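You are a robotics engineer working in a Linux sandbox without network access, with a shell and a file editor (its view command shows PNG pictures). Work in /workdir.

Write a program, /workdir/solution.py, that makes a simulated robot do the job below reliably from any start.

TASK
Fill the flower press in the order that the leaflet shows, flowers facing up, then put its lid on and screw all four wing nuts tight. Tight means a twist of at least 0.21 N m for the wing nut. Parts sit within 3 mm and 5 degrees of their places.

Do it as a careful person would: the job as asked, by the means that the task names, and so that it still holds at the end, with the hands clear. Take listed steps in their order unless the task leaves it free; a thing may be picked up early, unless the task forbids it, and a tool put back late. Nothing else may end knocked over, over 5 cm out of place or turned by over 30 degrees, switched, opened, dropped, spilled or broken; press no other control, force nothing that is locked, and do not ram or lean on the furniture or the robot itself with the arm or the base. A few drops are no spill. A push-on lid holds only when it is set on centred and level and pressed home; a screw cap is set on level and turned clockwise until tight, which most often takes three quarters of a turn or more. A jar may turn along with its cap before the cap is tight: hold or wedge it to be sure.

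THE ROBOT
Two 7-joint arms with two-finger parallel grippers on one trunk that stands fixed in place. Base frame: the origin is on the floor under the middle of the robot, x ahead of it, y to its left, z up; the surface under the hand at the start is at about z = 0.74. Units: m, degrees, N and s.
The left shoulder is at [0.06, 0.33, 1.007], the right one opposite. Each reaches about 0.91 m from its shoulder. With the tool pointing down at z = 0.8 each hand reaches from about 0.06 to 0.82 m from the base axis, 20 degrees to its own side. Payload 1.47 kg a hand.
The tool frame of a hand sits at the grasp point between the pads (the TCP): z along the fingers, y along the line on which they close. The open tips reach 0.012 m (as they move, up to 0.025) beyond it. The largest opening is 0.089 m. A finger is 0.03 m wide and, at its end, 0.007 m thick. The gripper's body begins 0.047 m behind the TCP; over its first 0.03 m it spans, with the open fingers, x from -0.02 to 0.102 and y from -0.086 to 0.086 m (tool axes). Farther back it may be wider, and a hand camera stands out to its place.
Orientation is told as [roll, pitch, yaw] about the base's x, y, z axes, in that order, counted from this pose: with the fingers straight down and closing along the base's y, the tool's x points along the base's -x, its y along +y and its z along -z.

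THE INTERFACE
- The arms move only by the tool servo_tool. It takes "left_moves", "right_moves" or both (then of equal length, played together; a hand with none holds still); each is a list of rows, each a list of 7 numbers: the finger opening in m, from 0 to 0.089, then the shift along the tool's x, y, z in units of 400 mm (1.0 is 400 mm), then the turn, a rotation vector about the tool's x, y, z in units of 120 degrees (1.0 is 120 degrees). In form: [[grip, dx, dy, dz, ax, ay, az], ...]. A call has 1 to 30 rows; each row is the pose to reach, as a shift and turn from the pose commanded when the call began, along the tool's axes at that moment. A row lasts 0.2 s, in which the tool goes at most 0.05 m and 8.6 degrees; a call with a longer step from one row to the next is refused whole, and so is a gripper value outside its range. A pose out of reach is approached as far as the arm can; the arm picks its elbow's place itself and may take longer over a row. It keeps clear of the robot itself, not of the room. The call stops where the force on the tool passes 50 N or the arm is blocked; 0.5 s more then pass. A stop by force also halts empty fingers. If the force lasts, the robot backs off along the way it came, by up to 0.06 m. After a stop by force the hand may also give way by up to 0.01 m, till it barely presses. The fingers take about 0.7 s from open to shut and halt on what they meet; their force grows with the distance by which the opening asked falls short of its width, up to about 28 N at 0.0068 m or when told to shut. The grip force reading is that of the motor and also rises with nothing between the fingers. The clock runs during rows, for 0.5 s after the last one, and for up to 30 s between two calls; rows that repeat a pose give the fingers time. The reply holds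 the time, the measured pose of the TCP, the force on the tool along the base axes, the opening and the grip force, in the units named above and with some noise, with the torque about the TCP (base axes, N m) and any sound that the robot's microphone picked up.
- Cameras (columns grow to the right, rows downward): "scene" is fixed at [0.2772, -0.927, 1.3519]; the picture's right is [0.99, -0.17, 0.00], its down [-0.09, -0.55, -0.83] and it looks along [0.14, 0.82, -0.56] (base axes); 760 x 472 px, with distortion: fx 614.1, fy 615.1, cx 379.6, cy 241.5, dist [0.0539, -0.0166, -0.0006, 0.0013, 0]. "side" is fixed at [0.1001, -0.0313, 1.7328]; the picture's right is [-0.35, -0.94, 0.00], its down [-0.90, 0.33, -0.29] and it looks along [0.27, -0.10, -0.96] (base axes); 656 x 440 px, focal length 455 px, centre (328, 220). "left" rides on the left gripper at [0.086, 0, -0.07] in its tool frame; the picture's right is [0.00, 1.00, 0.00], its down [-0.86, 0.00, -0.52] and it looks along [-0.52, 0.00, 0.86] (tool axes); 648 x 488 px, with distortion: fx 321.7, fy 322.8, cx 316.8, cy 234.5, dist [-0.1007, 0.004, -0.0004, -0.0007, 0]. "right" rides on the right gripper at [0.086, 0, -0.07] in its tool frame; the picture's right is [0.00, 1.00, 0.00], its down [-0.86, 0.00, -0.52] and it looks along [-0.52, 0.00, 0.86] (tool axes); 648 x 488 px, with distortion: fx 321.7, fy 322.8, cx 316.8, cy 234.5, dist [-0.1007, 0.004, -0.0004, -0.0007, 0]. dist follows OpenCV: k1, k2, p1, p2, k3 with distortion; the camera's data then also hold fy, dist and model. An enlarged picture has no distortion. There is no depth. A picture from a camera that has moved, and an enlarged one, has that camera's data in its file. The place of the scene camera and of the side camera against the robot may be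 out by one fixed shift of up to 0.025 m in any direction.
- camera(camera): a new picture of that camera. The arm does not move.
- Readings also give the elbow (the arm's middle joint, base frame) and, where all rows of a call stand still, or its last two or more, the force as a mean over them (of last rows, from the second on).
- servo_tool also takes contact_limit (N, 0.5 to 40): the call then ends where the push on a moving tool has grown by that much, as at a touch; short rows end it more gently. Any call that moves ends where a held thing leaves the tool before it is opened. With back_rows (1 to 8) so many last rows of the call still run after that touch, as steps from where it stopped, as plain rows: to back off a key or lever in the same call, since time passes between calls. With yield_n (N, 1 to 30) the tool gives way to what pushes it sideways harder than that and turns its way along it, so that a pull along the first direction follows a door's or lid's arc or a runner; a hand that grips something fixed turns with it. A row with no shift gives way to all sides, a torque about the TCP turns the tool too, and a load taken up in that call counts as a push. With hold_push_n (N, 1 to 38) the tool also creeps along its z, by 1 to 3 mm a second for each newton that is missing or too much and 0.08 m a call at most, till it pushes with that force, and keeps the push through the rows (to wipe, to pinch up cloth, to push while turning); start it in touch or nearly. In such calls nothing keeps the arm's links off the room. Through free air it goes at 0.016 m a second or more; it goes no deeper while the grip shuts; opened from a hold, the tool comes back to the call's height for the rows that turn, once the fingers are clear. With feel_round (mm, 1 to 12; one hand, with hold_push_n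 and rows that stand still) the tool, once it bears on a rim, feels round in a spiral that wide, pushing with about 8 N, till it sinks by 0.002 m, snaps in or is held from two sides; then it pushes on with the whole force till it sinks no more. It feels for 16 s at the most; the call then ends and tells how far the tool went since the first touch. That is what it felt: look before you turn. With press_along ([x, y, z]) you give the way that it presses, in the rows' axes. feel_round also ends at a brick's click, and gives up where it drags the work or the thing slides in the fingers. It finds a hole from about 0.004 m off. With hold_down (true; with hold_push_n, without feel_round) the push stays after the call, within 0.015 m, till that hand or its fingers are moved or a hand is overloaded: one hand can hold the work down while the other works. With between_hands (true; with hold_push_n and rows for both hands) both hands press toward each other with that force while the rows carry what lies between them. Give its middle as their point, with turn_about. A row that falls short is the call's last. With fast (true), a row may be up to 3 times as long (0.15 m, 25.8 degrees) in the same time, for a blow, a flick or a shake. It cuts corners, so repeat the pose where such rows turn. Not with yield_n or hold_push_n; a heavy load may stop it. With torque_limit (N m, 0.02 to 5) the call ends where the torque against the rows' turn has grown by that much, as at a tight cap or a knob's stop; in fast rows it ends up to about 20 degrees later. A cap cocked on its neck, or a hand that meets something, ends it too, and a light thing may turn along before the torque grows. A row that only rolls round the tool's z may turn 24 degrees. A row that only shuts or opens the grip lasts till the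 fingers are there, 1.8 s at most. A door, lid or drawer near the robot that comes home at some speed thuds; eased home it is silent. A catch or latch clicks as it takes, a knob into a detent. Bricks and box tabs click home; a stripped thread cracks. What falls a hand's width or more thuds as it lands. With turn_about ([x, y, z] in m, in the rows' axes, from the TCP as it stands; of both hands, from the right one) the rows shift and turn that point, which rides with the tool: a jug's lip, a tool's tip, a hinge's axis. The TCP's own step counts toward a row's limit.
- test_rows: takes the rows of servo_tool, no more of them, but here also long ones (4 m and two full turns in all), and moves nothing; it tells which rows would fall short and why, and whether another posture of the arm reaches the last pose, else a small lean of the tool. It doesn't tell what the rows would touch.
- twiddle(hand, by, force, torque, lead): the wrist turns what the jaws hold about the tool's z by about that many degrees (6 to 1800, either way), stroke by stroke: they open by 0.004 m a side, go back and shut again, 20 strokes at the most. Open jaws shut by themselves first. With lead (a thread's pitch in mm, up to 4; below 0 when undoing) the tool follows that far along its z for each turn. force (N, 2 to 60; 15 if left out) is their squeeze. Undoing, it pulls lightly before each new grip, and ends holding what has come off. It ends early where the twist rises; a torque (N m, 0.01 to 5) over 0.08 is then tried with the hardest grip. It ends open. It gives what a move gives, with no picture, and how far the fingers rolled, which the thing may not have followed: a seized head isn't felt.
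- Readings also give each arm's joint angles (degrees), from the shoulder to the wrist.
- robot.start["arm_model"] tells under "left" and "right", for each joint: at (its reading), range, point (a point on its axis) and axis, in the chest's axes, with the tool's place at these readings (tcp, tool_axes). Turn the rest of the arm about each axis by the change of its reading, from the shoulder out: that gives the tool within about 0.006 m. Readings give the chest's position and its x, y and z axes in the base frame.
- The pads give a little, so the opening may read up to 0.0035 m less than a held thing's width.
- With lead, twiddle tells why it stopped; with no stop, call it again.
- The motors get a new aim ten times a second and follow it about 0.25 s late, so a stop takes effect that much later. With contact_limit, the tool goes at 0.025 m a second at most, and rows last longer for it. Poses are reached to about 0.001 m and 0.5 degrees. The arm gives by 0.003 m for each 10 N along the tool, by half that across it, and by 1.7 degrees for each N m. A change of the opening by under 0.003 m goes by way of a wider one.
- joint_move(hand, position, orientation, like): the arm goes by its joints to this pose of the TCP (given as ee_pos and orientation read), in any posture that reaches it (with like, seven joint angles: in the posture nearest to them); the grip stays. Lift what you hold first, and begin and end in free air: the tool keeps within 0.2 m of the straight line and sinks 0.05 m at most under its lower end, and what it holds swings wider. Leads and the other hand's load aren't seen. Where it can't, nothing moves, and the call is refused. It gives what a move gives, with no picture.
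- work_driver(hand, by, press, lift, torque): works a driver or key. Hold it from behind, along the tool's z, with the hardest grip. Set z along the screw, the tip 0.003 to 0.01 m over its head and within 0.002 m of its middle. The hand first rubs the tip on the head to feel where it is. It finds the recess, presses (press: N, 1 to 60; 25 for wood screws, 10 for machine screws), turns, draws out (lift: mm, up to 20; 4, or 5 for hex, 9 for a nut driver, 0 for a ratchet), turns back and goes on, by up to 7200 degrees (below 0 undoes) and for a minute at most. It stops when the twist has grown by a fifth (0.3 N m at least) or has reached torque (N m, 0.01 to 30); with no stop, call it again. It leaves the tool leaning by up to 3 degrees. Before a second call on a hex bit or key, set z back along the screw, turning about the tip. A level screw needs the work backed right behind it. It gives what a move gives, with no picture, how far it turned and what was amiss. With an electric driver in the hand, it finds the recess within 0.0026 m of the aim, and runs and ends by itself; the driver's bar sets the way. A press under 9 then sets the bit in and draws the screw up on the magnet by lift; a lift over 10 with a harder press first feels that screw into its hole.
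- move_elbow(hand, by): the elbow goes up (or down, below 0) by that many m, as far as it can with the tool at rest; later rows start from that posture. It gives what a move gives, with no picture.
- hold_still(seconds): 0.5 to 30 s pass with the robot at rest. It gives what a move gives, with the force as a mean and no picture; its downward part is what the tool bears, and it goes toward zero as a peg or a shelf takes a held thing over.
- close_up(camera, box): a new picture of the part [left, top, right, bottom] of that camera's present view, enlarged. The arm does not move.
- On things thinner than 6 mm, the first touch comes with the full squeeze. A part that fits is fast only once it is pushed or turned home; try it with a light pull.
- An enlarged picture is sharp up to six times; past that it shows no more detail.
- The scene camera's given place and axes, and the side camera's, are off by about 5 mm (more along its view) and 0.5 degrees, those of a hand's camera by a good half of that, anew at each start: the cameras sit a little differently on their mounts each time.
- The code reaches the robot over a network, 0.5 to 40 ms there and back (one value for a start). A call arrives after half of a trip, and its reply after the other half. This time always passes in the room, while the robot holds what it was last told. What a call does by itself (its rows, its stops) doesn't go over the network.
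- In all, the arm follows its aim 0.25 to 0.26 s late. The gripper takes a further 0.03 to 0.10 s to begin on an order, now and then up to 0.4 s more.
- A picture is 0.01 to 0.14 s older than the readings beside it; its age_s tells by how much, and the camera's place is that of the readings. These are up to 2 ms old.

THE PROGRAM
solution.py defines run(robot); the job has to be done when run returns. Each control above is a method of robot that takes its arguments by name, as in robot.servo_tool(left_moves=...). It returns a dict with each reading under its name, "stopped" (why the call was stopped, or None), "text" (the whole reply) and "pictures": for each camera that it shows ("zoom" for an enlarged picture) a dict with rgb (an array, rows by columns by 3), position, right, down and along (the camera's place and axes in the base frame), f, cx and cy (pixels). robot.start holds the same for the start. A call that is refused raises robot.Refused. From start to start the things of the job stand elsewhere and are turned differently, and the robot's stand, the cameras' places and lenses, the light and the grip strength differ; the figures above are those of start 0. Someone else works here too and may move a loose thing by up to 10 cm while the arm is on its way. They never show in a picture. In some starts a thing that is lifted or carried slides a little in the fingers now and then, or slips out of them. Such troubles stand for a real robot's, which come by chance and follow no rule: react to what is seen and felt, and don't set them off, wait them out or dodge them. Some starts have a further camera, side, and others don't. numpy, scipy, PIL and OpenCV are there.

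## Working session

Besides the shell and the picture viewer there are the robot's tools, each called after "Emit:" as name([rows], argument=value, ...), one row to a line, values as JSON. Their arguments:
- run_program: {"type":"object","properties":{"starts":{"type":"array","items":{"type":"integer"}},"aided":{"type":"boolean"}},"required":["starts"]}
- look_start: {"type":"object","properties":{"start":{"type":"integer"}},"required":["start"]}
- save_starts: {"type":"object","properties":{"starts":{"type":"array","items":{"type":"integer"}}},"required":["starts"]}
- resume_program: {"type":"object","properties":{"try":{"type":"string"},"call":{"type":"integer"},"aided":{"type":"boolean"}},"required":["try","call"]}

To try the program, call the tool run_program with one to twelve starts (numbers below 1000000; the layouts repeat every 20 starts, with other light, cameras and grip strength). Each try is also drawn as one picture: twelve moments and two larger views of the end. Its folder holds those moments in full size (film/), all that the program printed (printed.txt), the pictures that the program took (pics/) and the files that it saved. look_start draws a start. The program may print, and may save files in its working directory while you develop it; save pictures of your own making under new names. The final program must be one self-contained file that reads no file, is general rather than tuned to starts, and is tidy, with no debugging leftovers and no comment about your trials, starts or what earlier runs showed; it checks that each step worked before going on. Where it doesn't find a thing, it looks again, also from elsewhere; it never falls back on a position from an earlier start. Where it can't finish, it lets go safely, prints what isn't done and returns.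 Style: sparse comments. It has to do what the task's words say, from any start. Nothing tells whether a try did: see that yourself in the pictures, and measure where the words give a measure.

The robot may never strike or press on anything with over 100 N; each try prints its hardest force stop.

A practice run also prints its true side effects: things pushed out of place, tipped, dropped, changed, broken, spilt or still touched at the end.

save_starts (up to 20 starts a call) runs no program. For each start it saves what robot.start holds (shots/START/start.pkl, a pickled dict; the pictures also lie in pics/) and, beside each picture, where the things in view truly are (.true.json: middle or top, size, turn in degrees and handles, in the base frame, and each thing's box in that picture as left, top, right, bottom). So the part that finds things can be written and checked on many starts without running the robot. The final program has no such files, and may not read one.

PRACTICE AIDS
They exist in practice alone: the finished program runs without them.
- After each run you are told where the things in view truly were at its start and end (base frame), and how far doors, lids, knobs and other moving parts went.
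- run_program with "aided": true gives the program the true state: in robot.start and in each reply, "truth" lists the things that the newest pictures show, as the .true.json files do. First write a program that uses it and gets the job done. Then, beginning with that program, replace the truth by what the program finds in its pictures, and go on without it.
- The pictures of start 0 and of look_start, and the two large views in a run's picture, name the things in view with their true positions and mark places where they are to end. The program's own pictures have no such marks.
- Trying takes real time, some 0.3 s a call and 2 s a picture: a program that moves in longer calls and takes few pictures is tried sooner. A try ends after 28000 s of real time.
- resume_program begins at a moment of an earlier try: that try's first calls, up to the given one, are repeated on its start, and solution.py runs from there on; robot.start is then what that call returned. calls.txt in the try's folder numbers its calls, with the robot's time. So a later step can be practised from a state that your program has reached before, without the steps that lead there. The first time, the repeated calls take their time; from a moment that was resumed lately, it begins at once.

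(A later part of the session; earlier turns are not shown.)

Emit:
run_program(starts=[107,108,109,187,101,112,113,115,116,117,118,119], aided=true)

```text
start 107: the program ran to its end; ended at 1768 s after 848 calls; force stops 0; side effects: none; picture: runs/032_start107/film.png
truly, at the start (base frame, m): corrugated card middle [0.36, 0.29, 0.808], turned -90.0 degrees; pansy blotter middle [0.514, -0.21, 0.808], turned -90.0 degrees; corrugated card middle [0.435, 0.29, 0.808], turned -90.0 degrees; fern blotter middle [0.439, -0.35, 0.808], turned -90.0 degrees; corrugated card middle [0.51, 0.29, 0.808], turned -90.0 degrees; marigold blotter middle [0.364, -0.225, 0.808], turned -90.0 degrees; flower press lid middle [0.5, 0.133, 0.76], turned -90.0 degrees; wing nut middle [0.573, -0.067, 0.756], turned -81.0 degrees; wing nut middle [0.359, 0.153, 0.756], turned 71.0 degrees; wing nut middle [0.393, 0.09, 0.756], turned -135.0 degrees; wing nut middle [0.306, 0.215, 0.746], turned 96.0 degrees; flower press base middle [0.48, -0.035, 0.768], turned -90.0 degrees; flower press drawing board middle [0.47, -0.035, 0.75], turned -90.0 degrees; flower press leaflet middle [0.787, -0.02, 0.873], turned -84.0 degrees
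truly, at the end (base frame, m): corrugated card middle [0.48, -0.033, 0.768], turned -90.0 degrees; pansy blotter middle [0.479, -0.034, 0.761], turned -90.0 degrees; corrugated card middle [0.481, -0.036, 0.763], turned -90.0 degrees; fern blotter middle [0.481, -0.033, 0.766], turned -89.0 degrees; corrugated card middle [0.481, -0.036, 0.758], turned -89.0 degrees; marigold blotter middle [0.481, -0.033, 0.77], turned -90.0 degrees; flower press lid middle [0.481, -0.034, 0.784], turned -90.0 degrees; wing nut middle [0.43, -0.058, 0.789], turned -77.0 degrees; wing nut middle [0.533, 0.019, 0.793], turned -70.0 degrees; wing nut middle [0.428, -0.087, 0.793], turned 88.0 degrees; wing nut middle [0.534, -0.087, 0.793], turned 91.0 degrees; flower press base middle [0.48, -0.034, 0.768], turned -90.0 degrees; flower press drawing board middle [0.47, -0.035, 0.75], turned -90.0 degrees; flower press leaflet middle [0.787, -0.02, 0.873], turned -84.0 degrees
EXC   held, origin = self.take_nut()
                   ~~~~~~~~~~~~~^^
  File "solution.py", line 1787, in g
    try: r = f(*a, **k)
             ~^^^^^^^^^
  File "solution.py", line 1550, in take_nut
    raise Trouble("no further nut could be taken")
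<run_path>.Trouble: no further nut could be taken

start 108: the program ran to its end; ended at 1260 s after 592 calls; force stops 0; side effects: none; picture: runs/032_start108/film.png
truly, at the start (base frame, m): corrugated card middle [0.36, 0.19, 0.808], turned -90.0 degrees; pansy blotter middle [0.514, -0.31, 0.808], turned -90.0 degrees; corrugated card middle [0.435, 0.19, 0.808], turned -90.0 degrees; fern blotter middle [0.439, -0.45, 0.808], turned -90.0 degrees; corrugated card middle [0.51, 0.19, 0.808], turned -90.0 degrees; marigold blotter middle [0.364, -0.325, 0.808], turned -90.0 degrees; flower press lid middle [0.5, 0.033, 0.76], turned -90.0 degrees; wing nut middle [0.365, -0.01, 0.756], turned 85.0 degrees; wing nut middle [0.298, 0.085, 0.745], turned 101.0 degrees; wing nut middle [0.566, -0.272, 0.756], turned -139.0 degrees; wing nut middle [0.473, -0.52, 0.756], turned -65.0 degrees; flower press base middle [0.48, -0.135, 0.768], turned -90.0 degrees; flower press drawing board middle [0.47, -0.135, 0.75], turned -90.0 degrees; flower press leaflet middle [0.77, -0.085, 0.873], turned -95.0 degrees
truly, at the end (base frame, m): corrugated card middle [0.479, -0.133, 0.768], turned -93.0 degrees; pansy blotter middle [0.478, -0.133, 0.761], turned -91.0 degrees; corrugated card middle [0.478, -0.135, 0.763], turned -91.0 degrees; fern blotter middle [0.477, -0.134, 0.766], turned -91.0 degrees; corrugated card middle [0.478, -0.136, 0.758], turned -91.0 degrees; marigold blotter middle [0.478, -0.134, 0.77], turned -93.0 degrees; flower press lid middle [0.479, -0.135, 0.784], turned 90.0 degrees; wing nut middle [0.532, -0.082, 0.793], turned 100.0 degrees; wing nut middle [0.425, -0.188, 0.793], turned 92.0 degrees; wing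 nut middle [0.531, -0.188, 0.793], turned -108.0 degrees; wing nut middle [0.426, -0.082, 0.793], turned -93.0 degrees; flower press base middle [0.479, -0.135, 0.768], turned -90.0 degrees; flower press drawing board middle [0.469, -0.135, 0.75], turned -90.0 degrees; flower press leaflet middle [0.77, -0.085, 0.873], turned -95.0 degrees

start 109: the program ran to its end; ended at 1323 s after 629 calls; force stops 0; side effects: none; picture: runs/032_start109/film.png
truly, at the start (base frame, m): corrugated card middle [0.31, 0.24, 0.808], turned -90.0 degrees; pansy blotter middle [0.464, -0.26, 0.808], turned -90.0 degrees; corrugated card middle [0.385, 0.24, 0.808], turned -90.0 degrees; fern blotter middle [0.389, -0.4, 0.808], turned -90.0 degrees; corrugated card middle [0.46, 0.24, 0.808], turned -90.0 degrees; marigold blotter middle [0.314, -0.275, 0.808], turned -90.0 degrees; flower press lid middle [0.45, 0.083, 0.76], turned -90.0 degrees; wing nut middle [0.348, 0.018, 0.756], turned -133.0 degrees; wing nut middle [0.252, 0.23, 0.745], turned -100.0 degrees; wing nut middle [0.32, 0.134, 0.756], turned 158.0 degrees; wing nut middle [0.351, -0.327, 0.756], turned -168.0 degrees; flower press base middle [0.43, -0.085, 0.768], turned -90.0 degrees; flower press drawing board middle [0.42, -0.085, 0.75], turned -90.0 degrees; flower press leaflet middle [0.719, -0.169, 0.873], turned -98.0 degrees
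truly, at the end (base frame, m): corrugated card middle [0.432, -0.085, 0.768], turned -92.0 degrees; pansy blotter middle [0.431, -0.085, 0.761], turned -91.0 degrees; corrugated card middle [0.432, -0.085, 0.763], turned -92.0 degrees; fern blotter middle [0.431, -0.083, 0.766], turned -92.0 degrees; corrugated card middle [0.432, -0.086, 0.758], turned -91.0 degrees; marigold blotter middle [0.431, -0.084, 0.77], turned -91.0 degrees; flower press lid middle [0.432, -0.085, 0.784], turned 90.0 degrees; wing nut middle [0.484, -0.138, 0.793], turned 84.0 degrees; wing nut middle [0.378, -0.137, 0.793], turned 106.0 degrees; wing nut middle [0.378, -0.031, 0.793], turned 98.0 degrees; wing nut middle [0.484, -0.032, 0.793], turned 101.0 degrees; flower press base middle [0.431, -0.084, 0.768], turned -90.0 degrees; flower press drawing board middle [0.42, -0.085, 0.75], turned -90.0 degrees; flower press leaflet middle [0.719, -0.169, 0.873], turned -98.0 degrees

start 187: the program ran to its end; ended at 1575 s after 785 calls; force stops 0; side effects: press nut c is still touched; picture: runs/032_start187/film.png
truly, at the start (base frame, m): corrugated card middle [0.36, 0.29, 0.808], turned -90.0 degrees; pansy blotter middle [0.514, -0.21, 0.808], turned -90.0 degrees; corrugated card middle [0.435, 0.29, 0.808], turned -90.0 degrees; fern blotter middle [0.439, -0.35, 0.808], turned -90.0 degrees; corrugated card middle [0.51, 0.29, 0.808], turned -90.0 degrees; marigold blotter middle [0.364, -0.225, 0.808], turned -90.0 degrees; flower press lid middle [0.5, 0.133, 0.76], turned -90.0 degrees; wing nut middle [0.573, -0.067, 0.756], turned -81.0 degrees; wing nut middle [0.359, 0.153, 0.756], turned 71.0 degrees; wing nut middle [0.393, 0.09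, 0.756], turned -135.0 degrees; wing nut middle [0.306, 0.215, 0.746], turned 96.0 degrees; flower press base middle [0.48, -0.035, 0.768], turned -90.0 degrees; flower press drawing board middle [0.47, -0.035, 0.75], turned -90.0 degrees; flower press leaflet middle [0.787, -0.02, 0.873], turned -84.0 degrees
truly, at the end (base frame, m): corrugated card middle [0.48, -0.035, 0.769], turned -89.0 degrees; pansy blotter middle [0.479, -0.035, 0.762], turned -89.0 degrees; corrugated card middle [0.479, -0.035, 0.765], turned -90.0 degrees; fern blotter middle [0.479, -0.035, 0.767], turned -89.0 degrees; corrugated card middle [0.479, -0.037, 0.76], turned -90.0 degrees; marigold blotter middle [0.479, -0.035, 0.772], turned -89.0 degrees; flower press lid middle [0.478, -0.034, 0.785], turned 90.0 degrees; wing nut middle [0.532, 0.018, 0.793], turned -88.0 degrees; wing nut middle [0.496, -0.059, 0.788], turned 92.0 degrees; wing nut middle [0.426, -0.088, 0.796], turned 90.0 degrees; wing nut middle [0.532, -0.088, 0.794], turned 91.0 degrees; flower press base middle [0.479, -0.035, 0.769], turned -90.0 degrees; flower press drawing board middle [0.469, -0.035, 0.75], turned -90.0 degrees; flower press leaflet middle [0.787, -0.02, 0.873], turned -84.0 degrees
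EXC '   PINCH tilt %.0f roll %.0f open %.3f lean %.0f w %.1f' % (tilt(nut), np.degrees(np.arcsin(nut.R[2, 0])), opening, 180 - tilt(tool), 1000 * arm.width)); return r
  File "solution.py", line 1511, in pick_nut
    raise Trouble("a nut does not come away")
<run_path>.Trouble: a nut does not come away

start 101: the program ran to its end; ended at 1432 s after 691 calls; force stops 0; side effects: none; picture: runs/032_start101/film.png
truly, at the start (base frame, m): corrugated card middle [0.51, 0.24, 0.808], turned -90.0 degrees; pansy blotter middle [0.664, -0.26, 0.808], turned -90.0 degrees; corrugated card middle [0.585, 0.24, 0.808], turned -90.0 degrees; fern blotter middle [0.589, -0.4, 0.808], turned -90.0 degrees; corrugated card middle [0.66, 0.24, 0.808], turned -90.0 degrees; marigold blotter middle [0.514, -0.275, 0.808], turned -90.0 degrees; flower press lid middle [0.65, 0.083, 0.76], turned -90.0 degrees; wing nut middle [0.54, 0.308, 0.756], turned -47.0 degrees; wing nut middle [0.759, 0.092, 0.756], turned -174.0 degrees; wing nut middle [0.731, -0.151, 0.756], turned 39.0 degrees; wing nut middle [0.515, 0.035, 0.756], turned -75.0 degrees; flower press base middle [0.63, -0.085, 0.768], turned -90.0 degrees; flower press drawing board middle [0.62, -0.085, 0.75], turned -90.0 degrees
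truly, at the end (base frame, m): corrugated card middle [0.628, -0.084, 0.768], turned -91.0 degrees; pansy blotter middle [0.628, -0.084, 0.761], turned -91.0 degrees; corrugated card middle [0.627, -0.084, 0.763], turned -92.0 degrees; fern blotter middle [0.628, -0.083, 0.766], turned -91.0 degrees; corrugated card middle [0.628, -0.085, 0.758], turned -91.0 degrees; marigold blotter middle [0.627, -0.084, 0.77], turned -90.0 degrees; flower press lid middle [0.63, -0.084, 0.784], turned -90.0 degrees; wing nut middle [0.576, -0.032, 0.793], turned -96.0 degrees; wing nut middle [0.682, -0.137, 0.793], turned -97.0 degrees; wing nut middle [0.576, -0.138, 0.793], turned -97.0 degrees; wing nut middle [0.682, -0.031, 0.793], turned -99.0 degrees; flower press base middle [0.629, -0.085, 0.768], turned -90.0 degrees; flower press drawing board middle [0.62, -0.085, 0.75], turned -90.0 degrees; flower press leaflet middle [0.921, -0.109, 0.873], turned -93.0 degrees

start 112: the program ran to its end; ended at 1702 s after 843 calls; force stops 0; side effects: none; picture: runs/032_start112/film.png
truly, at the start (base frame, m): corrugated card middle [0.41, 0.29, 0.808], turned -90.0 degrees; pansy blotter middle [0.564, -0.21, 0.808], turned -90.0 degrees; corrugated card middle [0.485, 0.29, 0.808], turned -90.0 degrees; fern blotter middle [0.489, -0.35, 0.808], turned -90.0 degrees; corrugated card middle [0.56, 0.29, 0.808], turned -90.0 degrees; marigold blotter middle [0.414, -0.225, 0.808], turned -90.0 degrees; flower press lid middle [0.55, 0.133, 0.76], turned -90.0 degrees; wing nut middle [0.459, -0.131, 0.756], turned -52.0 degrees; wing nut middle [0.592, 0.24, 0.756], turned -115.0 degrees; wing nut middle [0.399, -0.31, 0.756], turned -7.0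 degrees; wing nut middle [0.346, -0.218, 0.748], turned -24.0 degrees; flower press base middle [0.53, -0.035, 0.768], turned -90.0 degrees; flower press drawing board middle [0.52, -0.035, 0.75], turned -90.0 degrees
truly, at the end (base frame, m): corrugated card middle [0.53, -0.036, 0.768], turned -91.0 degrees; pansy blotter middle [0.531, -0.036, 0.761], turned -92.0 degrees; corrugated card middle [0.531, -0.036, 0.763], turned -91.0 degrees; fern blotter middle [0.53, -0.036, 0.766], turned -90.0 degrees; corrugated card middle [0.532, -0.036, 0.758], turned -92.0 degrees; marigold blotter middle [0.531, -0.035, 0.77], turned -91.0 degrees; flower press lid middle [0.531, -0.035, 0.784], turned -90.0 degrees; wing nut middle [0.585, 0.017, 0.793], turned -81.0 degrees; wing nut middle [0.479, -0.089, 0.793], turned 91.0 degrees; wing nut middle [0.479, 0.017, 0.793], turned -71.0 degrees; wing nut middle [0.585, -0.089, 0.793], turned -99.0 degrees; flower press base middle [0.532, -0.036, 0.768], turned -90.0 degrees; flower press drawing board middle [0.521, -0.035, 0.75], turned -90.0 degrees; flower press leaflet middle [0.819, 0.064, 0.873], turned -89.0 degrees

start 113: the program ran to its end; ended at 1178 s after 558 calls; force stops 0; side effects: none; picture: runs/032_start113/film.png
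truly, at the start (base frame, m): corrugated card middle [0.46, 0.24, 0.808], turned -90.0 degrees; pansy blotter middle [0.614, -0.26, 0.808], turned -90.0 degrees; corrugated card middle [0.535, 0.24, 0.808], turned -90.0 degrees; fern blotter middle [0.539, -0.4, 0.808], turned -90.0 degrees; corrugated card middle [0.61, 0.24, 0.808], turned -90.0 degrees; marigold blotter middle [0.464, -0.275, 0.808], turned -90.0 degrees; flower press lid middle [0.6, 0.083, 0.76], turned -90.0 degrees; wing nut middle [0.705, 0.047, 0.756], turned -5.0 degrees; wing nut middle [0.486, -0.108, 0.756], turned -145.0 degrees; wing nut middle [0.579, -0.281, 0.756], turned 151.0 degrees; wing nut middle [0.411, -0.267, 0.748], turned -118.0 degrees; flower press base middle [0.58, -0.085, 0.768], turned -90.0 degrees; flower press drawing board middle [0.57, -0.085, 0.75], turned -90.0 degrees
truly, at the end (base frame, m): corrugated card middle [0.58, -0.086, 0.768], turned -91.0 degrees; pansy blotter middle [0.581, -0.084, 0.761], turned -90.0 degrees; corrugated card middle [0.58, -0.085, 0.763], turned -90.0 degrees; fern blotter middle [0.58, -0.084, 0.766], turned -90.0 degrees; corrugated card middle [0.58, -0.087, 0.758], turned -90.0 degrees; marigold blotter middle [0.579, -0.084, 0.77], turned -90.0 degrees; flower press lid middle [0.58, -0.085, 0.784], turned 90.0 degrees; wing nut middle [0.632, -0.138, 0.793], turned 93.0 degrees; wing nut middle [0.633, -0.032, 0.793], turned 98.0 degrees; wing nut middle [0.526, -0.138, 0.793], turned 89.0 degrees; wing nut middle [0.527, -0.032, 0.793], turned -94.0 degrees; flower press base middle [0.58, -0.085, 0.768], turned -90.0 degrees; flower press drawing board middle [0.57, -0.085, 0.75], turned -90.0 degrees; flower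 press leaflet middle [0.852, -0.144, 0.873], turned -94.0 degrees

start 115: the program ran to its end; ended at 1394 s after 663 calls; force stops 0; side effects: none; picture: runs/032_start115/film.png
truly, at the start (base frame, m): corrugated card middle [0.41, 0.29, 0.808], turned -90.0 degrees; pansy blotter middle [0.564, -0.21, 0.808], turned -90.0 degrees; corrugated card middle [0.485, 0.29, 0.808], turned -90.0 degrees; fern blotter middle [0.489, -0.35, 0.808], turned -90.0 degrees; corrugated card middle [0.56, 0.29, 0.808], turned -90.0 degrees; marigold blotter middle [0.414, -0.225, 0.808], turned -90.0 degrees; flower press lid middle [0.55, 0.133, 0.76], turned -90.0 degrees; wing nut middle [0.514, 0.266, 0.756], turned -79.0 degrees; wing nut middle [0.64, 0.026, 0.756], turned 178.0 degrees; wing nut middle [0.664, -0.199, 0.756], turned -13.0 degrees; wing nut middle [0.535, -0.292, 0.756], turned -144.0 degrees; flower press base middle [0.53, -0.035, 0.768], turned -90.0 degrees; flower press drawing board middle [0.52, -0.035, 0.75], turned -90.0 degrees; flower press leaflet middle [0.814, -0.025, 0.873], turned -89.0 degrees
truly, at the end (base frame, m): corrugated card middle [0.529, -0.034, 0.768], turned -91.0 degrees; pansy blotter middle [0.528, -0.034, 0.761], turned -90.0 degrees; corrugated card middle [0.528, -0.036, 0.763], turned -91.0 degrees; fern blotter middle [0.528, -0.034, 0.766], turned -91.0 degrees; corrugated card middle [0.529, -0.037, 0.758], turned -91.0 degrees; flower press lid middle [0.529, -0.034, 0.784], turned -90.0 degrees; wing nut middle [0.583, 0.018, 0.793], turned -81.0 degrees; wing nut middle [0.582, -0.088, 0.793], turned -91.0 degrees; wing nut middle [0.476, -0.087, 0.793], turned 106.0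 degrees; wing nut middle [0.477, 0.019, 0.793], turned -75.0 degrees; flower press base middle [0.529, -0.035, 0.768], turned -90.0 degrees; flower press drawing board middle [0.52, -0.035, 0.75], turned -90.0 degrees; flower press leaflet middle [0.814, -0.025, 0.873], turned -89.0 degrees

start 116: the program ran to its end; ended at 98 s after 40 calls; force stops 0; side effects: none; picture: runs/032_start116/film.png
truly, at the start (base frame, m): corrugated card middle [0.51, 0.19, 0.808], turned -90.0 degrees; pansy blotter middle [0.664, -0.31, 0.808], turned -90.0 degrees; corrugated card middle [0.585, 0.19, 0.808], turned -90.0 degrees; fern blotter middle [0.589, -0.45, 0.808], turned -90.0 degrees; corrugated card middle [0.66, 0.19, 0.808], turned -90.0 degrees; marigold blotter middle [0.514, -0.325, 0.808], turned -90.0 degrees; flower press lid middle [0.65, 0.033, 0.76], turned -90.0 degrees; wing nut middle [0.757, -0.093, 0.756], turned -140.0 degrees; wing nut middle [0.742, -0.214, 0.756], turned 46.0 degrees; wing nut middle [0.707, -0.354, 0.756], turned -116.0 degrees; wing nut middle [0.495, -0.009, 0.756], turned 111.0 degrees
truly, at the end (base frame, m): corrugated card middle [0.51, 0.19, 0.808], turned -90.0 degrees; pansy blotter middle [0.664, -0.31, 0.808], turned -90.0 degrees; corrugated card middle [0.585, 0.19, 0.808], turned -90.0 degrees; fern blotter middle [0.589, -0.45, 0.808], turned -90.0 degrees; corrugated card middle [0.66, 0.19, 0.808], turned -90.0 degrees; marigold blotter middle [0.514, -0.325, 0.808], turned -90.0 degrees; flower press lid middle [0.65, 0.033, 0.76], turned -90.0 degrees; wing nut middle [0.757, -0.093, 0.756], turned -140.0 degrees; wing nut middle [0.742, -0.214, 0.756], turned 46.0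 degrees; wing nut middle [0.707, -0.354, 0.756], turned -116.0 degrees; wing nut middle [0.495, -0.009, 0.756], turned 111.0 degrees; flower press base middle [0.63, -0.135, 0.768], turned -90.0 degrees; flower press drawing board middle [0.62, -0.135, 0.75], turned -90.0 degrees
EXC  1731, in MAIN
    order = job.read_order(); job.take_stock(order)
  File "solution.py", line 1787, in g
    try: r = f(*a, **k)
             ~^^^^^^^^^
  File "solution.py", line 942, in read_order
    raise Trouble("the leaflet could not be read")
<run_path>.Trouble: the leaflet could not be read

start 117: the program ran to its end; ended at 1226 s after 580 calls; force stops 0; side effects: none; picture: runs/032_start117/film.png
truly, at the start (base frame, m): corrugated card middle [0.36, 0.09, 0.808], turned -90.0 degrees; pansy blotter middle [0.514, -0.41, 0.808], turned -90.0 degrees; corrugated card middle [0.435, 0.09, 0.808], turned -90.0 degrees; fern blotter middle [0.439, -0.55, 0.808], turned -90.0 degrees; corrugated card middle [0.51, 0.09, 0.808], turned -90.0 degrees; marigold blotter middle [0.364, -0.425, 0.808], turned -90.0 degrees; flower press lid middle [0.5, -0.067, 0.76], turned -90.0 degrees; wing nut middle [0.332, 0.118, 0.756], turned 129.0 degrees; wing nut middle [0.393, -0.094, 0.756], turned 136.0 degrees; wing nut middle [0.401, -0.032, 0.756], turned 99.0 degrees; wing nut middle [0.332, -0.556, 0.756], turned -158.0 degrees; flower press base middle [0.48, -0.235, 0.768], turned -90.0 degrees; flower press drawing board middle [0.47, -0.235, 0.75], turned -90.0 degrees; flower press leaflet middle [0.772, -0.195, 0.873], turned -101.0 degrees
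truly, at the end (base frame, m): corrugated card middle [0.483, -0.234, 0.768], turned -92.0 degrees; pansy blotter middle [0.481, -0.236, 0.761], turned -92.0 degrees; corrugated card middle [0.482, -0.234, 0.763], turned -91.0 degrees; fern blotter middle [0.482, -0.234, 0.766], turned -91.0 degrees; corrugated card middle [0.482, -0.236, 0.758], turned -92.0 degrees; marigold blotter middle [0.481, -0.234, 0.77], turned -93.0 degrees; flower press lid middle [0.482, -0.235, 0.784], turned -90.0 degrees; wing nut middle [0.428, -0.181, 0.793], turned 85.0 degrees; wing nut middle [0.428, -0.287, 0.793], turned -120.0 degrees; wing nut middle [0.534, -0.288, 0.793], turned -113.0 degrees; wing nut middle [0.534, -0.182, 0.793], turned -92.0 degrees; flower press base middle [0.481, -0.234, 0.768], turned -90.0 degrees; flower press drawing board middle [0.471, -0.235, 0.75], turned -90.0 degrees; flower press leaflet middle [0.772, -0.195, 0.873], turned -101.0 degrees

start 118: the program ran to its end; ended at 1416 s after 691 calls; force stops 0; side effects: none; picture: runs/032_start118/film.png
truly, at the start (base frame, m): corrugated card middle [0.46, 0.14, 0.808], turned -90.0 degrees; pansy blotter middle [0.614, -0.36, 0.808], turned -90.0 degrees; corrugated card middle [0.535, 0.14, 0.808], turned -90.0 degrees; fern blotter middle [0.539, -0.5, 0.808], turned -90.0 degrees; corrugated card middle [0.61, 0.14, 0.808], turned -90.0 degrees; marigold blotter middle [0.464, -0.375, 0.808], turned -90.0 degrees; flower press lid middle [0.6, -0.017, 0.76], turned -90.0 degrees; wing nut middle [0.394, -0.307, 0.748], turned 57.0 degrees; wing nut middle [0.425, -0.238, 0.756], turned -177.0 degrees; wing nut middle [0.447, -0.466, 0.756], turned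 155.0 degrees; wing nut middle [0.447, -0.072, 0.756], turned -116.0 degrees; flower press base middle [0.58, -0.185, 0.768], turned -90.0 degrees; flower press drawing board middle [0.57, -0.185, 0.75], turned -90.0 degrees
truly, at the end (base frame, m): corrugated card middle [0.578, -0.185, 0.768], turned -92.0 degrees; pansy blotter middle [0.578, -0.183, 0.761], turned -90.0 degrees; corrugated card middle [0.578, -0.186, 0.763], turned -92.0 degrees; fern blotter middle [0.577, -0.184, 0.766], turned -91.0 degrees; corrugated card middle [0.578, -0.187, 0.758], turned -90.0 degrees; marigold blotter middle [0.577, -0.184, 0.77], turned -91.0 degrees; flower press lid middle [0.579, -0.185, 0.784], turned -90.0 degrees; wing nut middle [0.632, -0.237, 0.793], turned 74.0 degrees; wing nut middle [0.631, -0.131, 0.793], turned -94.0 degrees; wing nut middle [0.525, -0.132, 0.793], turned 87.0 degrees; wing nut middle [0.526, -0.238, 0.793], turned -97.0 degrees; flower press base middle [0.578, -0.184, 0.768], turned -90.0 degrees; flower press drawing board middle [0.569, -0.185, 0.75], turned -90.0 degrees; flower press leaflet middle [0.853, -0.143, 0.873], turned -87.0 degrees

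start 119: the program ran to its end; ended at 1376 s after 640 calls; force stops 0; side effects: none; picture: runs/032_start119/film.png
truly, at the start (base frame, m): corrugated card middle [0.46, 0.19, 0.808], turned -90.0 degrees; pansy blotter middle [0.615, -0.31, 0.808], turned -90.0 degrees; corrugated card middle [0.535, 0.19, 0.808], turned -90.0 degrees; fern blotter middle [0.54, -0.45, 0.808], turned -90.0 degrees; corrugated card middle [0.61, 0.19, 0.808], turned -90.0 degrees; marigold blotter middle [0.465, -0.325, 0.808], turned -90.0 degrees; flower press lid middle [0.48, 0.037, 0.76], turned 77.0 degrees; wing nut middle [0.567, -0.238, 0.756], turned -63.0 degrees; wing nut middle [0.423, -0.33, 0.756], turned -137.0 degrees; wing nut middle [0.693, -0.279, 0.756], turned -88.0 degrees; wing nut middle [0.395, -0.373, 0.748], turned 136.0 degrees; flower press base middle [0.58, -0.135, 0.768], turned -90.0 degrees; flower press drawing board middle [0.57, -0.135, 0.75], turned -90.0 degrees
truly, at the end (base frame, m): corrugated card middle [0.582, -0.136, 0.768], turned -91.0 degrees; pansy blotter middle [0.582, -0.134, 0.761], turned -90.0 degrees; corrugated card middle [0.582, -0.136, 0.763], turned -91.0 degrees; fern blotter middle [0.582, -0.134, 0.766], turned -90.0 degrees; corrugated card middle [0.582, -0.136, 0.758], turned -92.0 degrees; marigold blotter middle [0.583, -0.135, 0.77], turned -90.0 degrees; flower press lid middle [0.582, -0.134, 0.784], turned -90.0 degrees; wing nut middle [0.634, -0.082, 0.793], turned -93.0 degrees; wing nut middle [0.634, -0.188, 0.793], turned -100.0 degrees; wing nut middle [0.528, -0.188, 0.793], turned -101.0 degrees; wing nut middle [0.528, -0.082, 0.793], turned 90.0 degrees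; flower press base middle [0.581, -0.135, 0.768], turned -90.0 degrees; flower press drawing board middle [0.571, -0.135, 0.75], turned -90.0 degrees; flower press leaflet middle [0.842, -0.197, 0.873], turned -92.0 degrees
```

```bash
cd /workdir; ls; wc -l src/*.py
```

```text
build.sh
cal.pkl
cal2.pkl
dev
drops.pkl
ds.py
ed.py
lg.py
log.txt
m.py
meas.py
mkcal.py
mock.py
mockall.sh
mont.py
pics
runs
shots
show.py
solution.py
src
src_old6
src_old7
src_old8
src_old9
start0
summ.py
summ2.py
t1.py
t2.py
t3.py
tb.py
tb2.py
tb3.py
tb4.py
tb5.py
tc1.py
tc2.py
tdbg.py
tdbg2.py
tdbg3.py
tl.py
tl2.py
tn.py
tn2.py
tn3.py
tn4.py
tn5.py
to1.py
to2.py
tp0.py
tp1.py
tp2.py
tp3.py
tp4.py
tp5.py
tq1.py
tr1.py
tr2.py
ts1.py
ts2.py
tt1.py
tt2.py
tt3.py
tt4.py
tt5.py
tt6.py
tt7.py
tt8.py
tt9.py
tu1.py
tu2.py
tu3.py
tu4.py
tu5.py
tu6.py
tu7.py
tv.py
tv1.py
tv2.py
tv3.py
tv4.py
tw1.py
tw2.py
v
  339 src/a_core.py
  424 src/b_vision.py
  924 src/c_job.py
 1687 total
```

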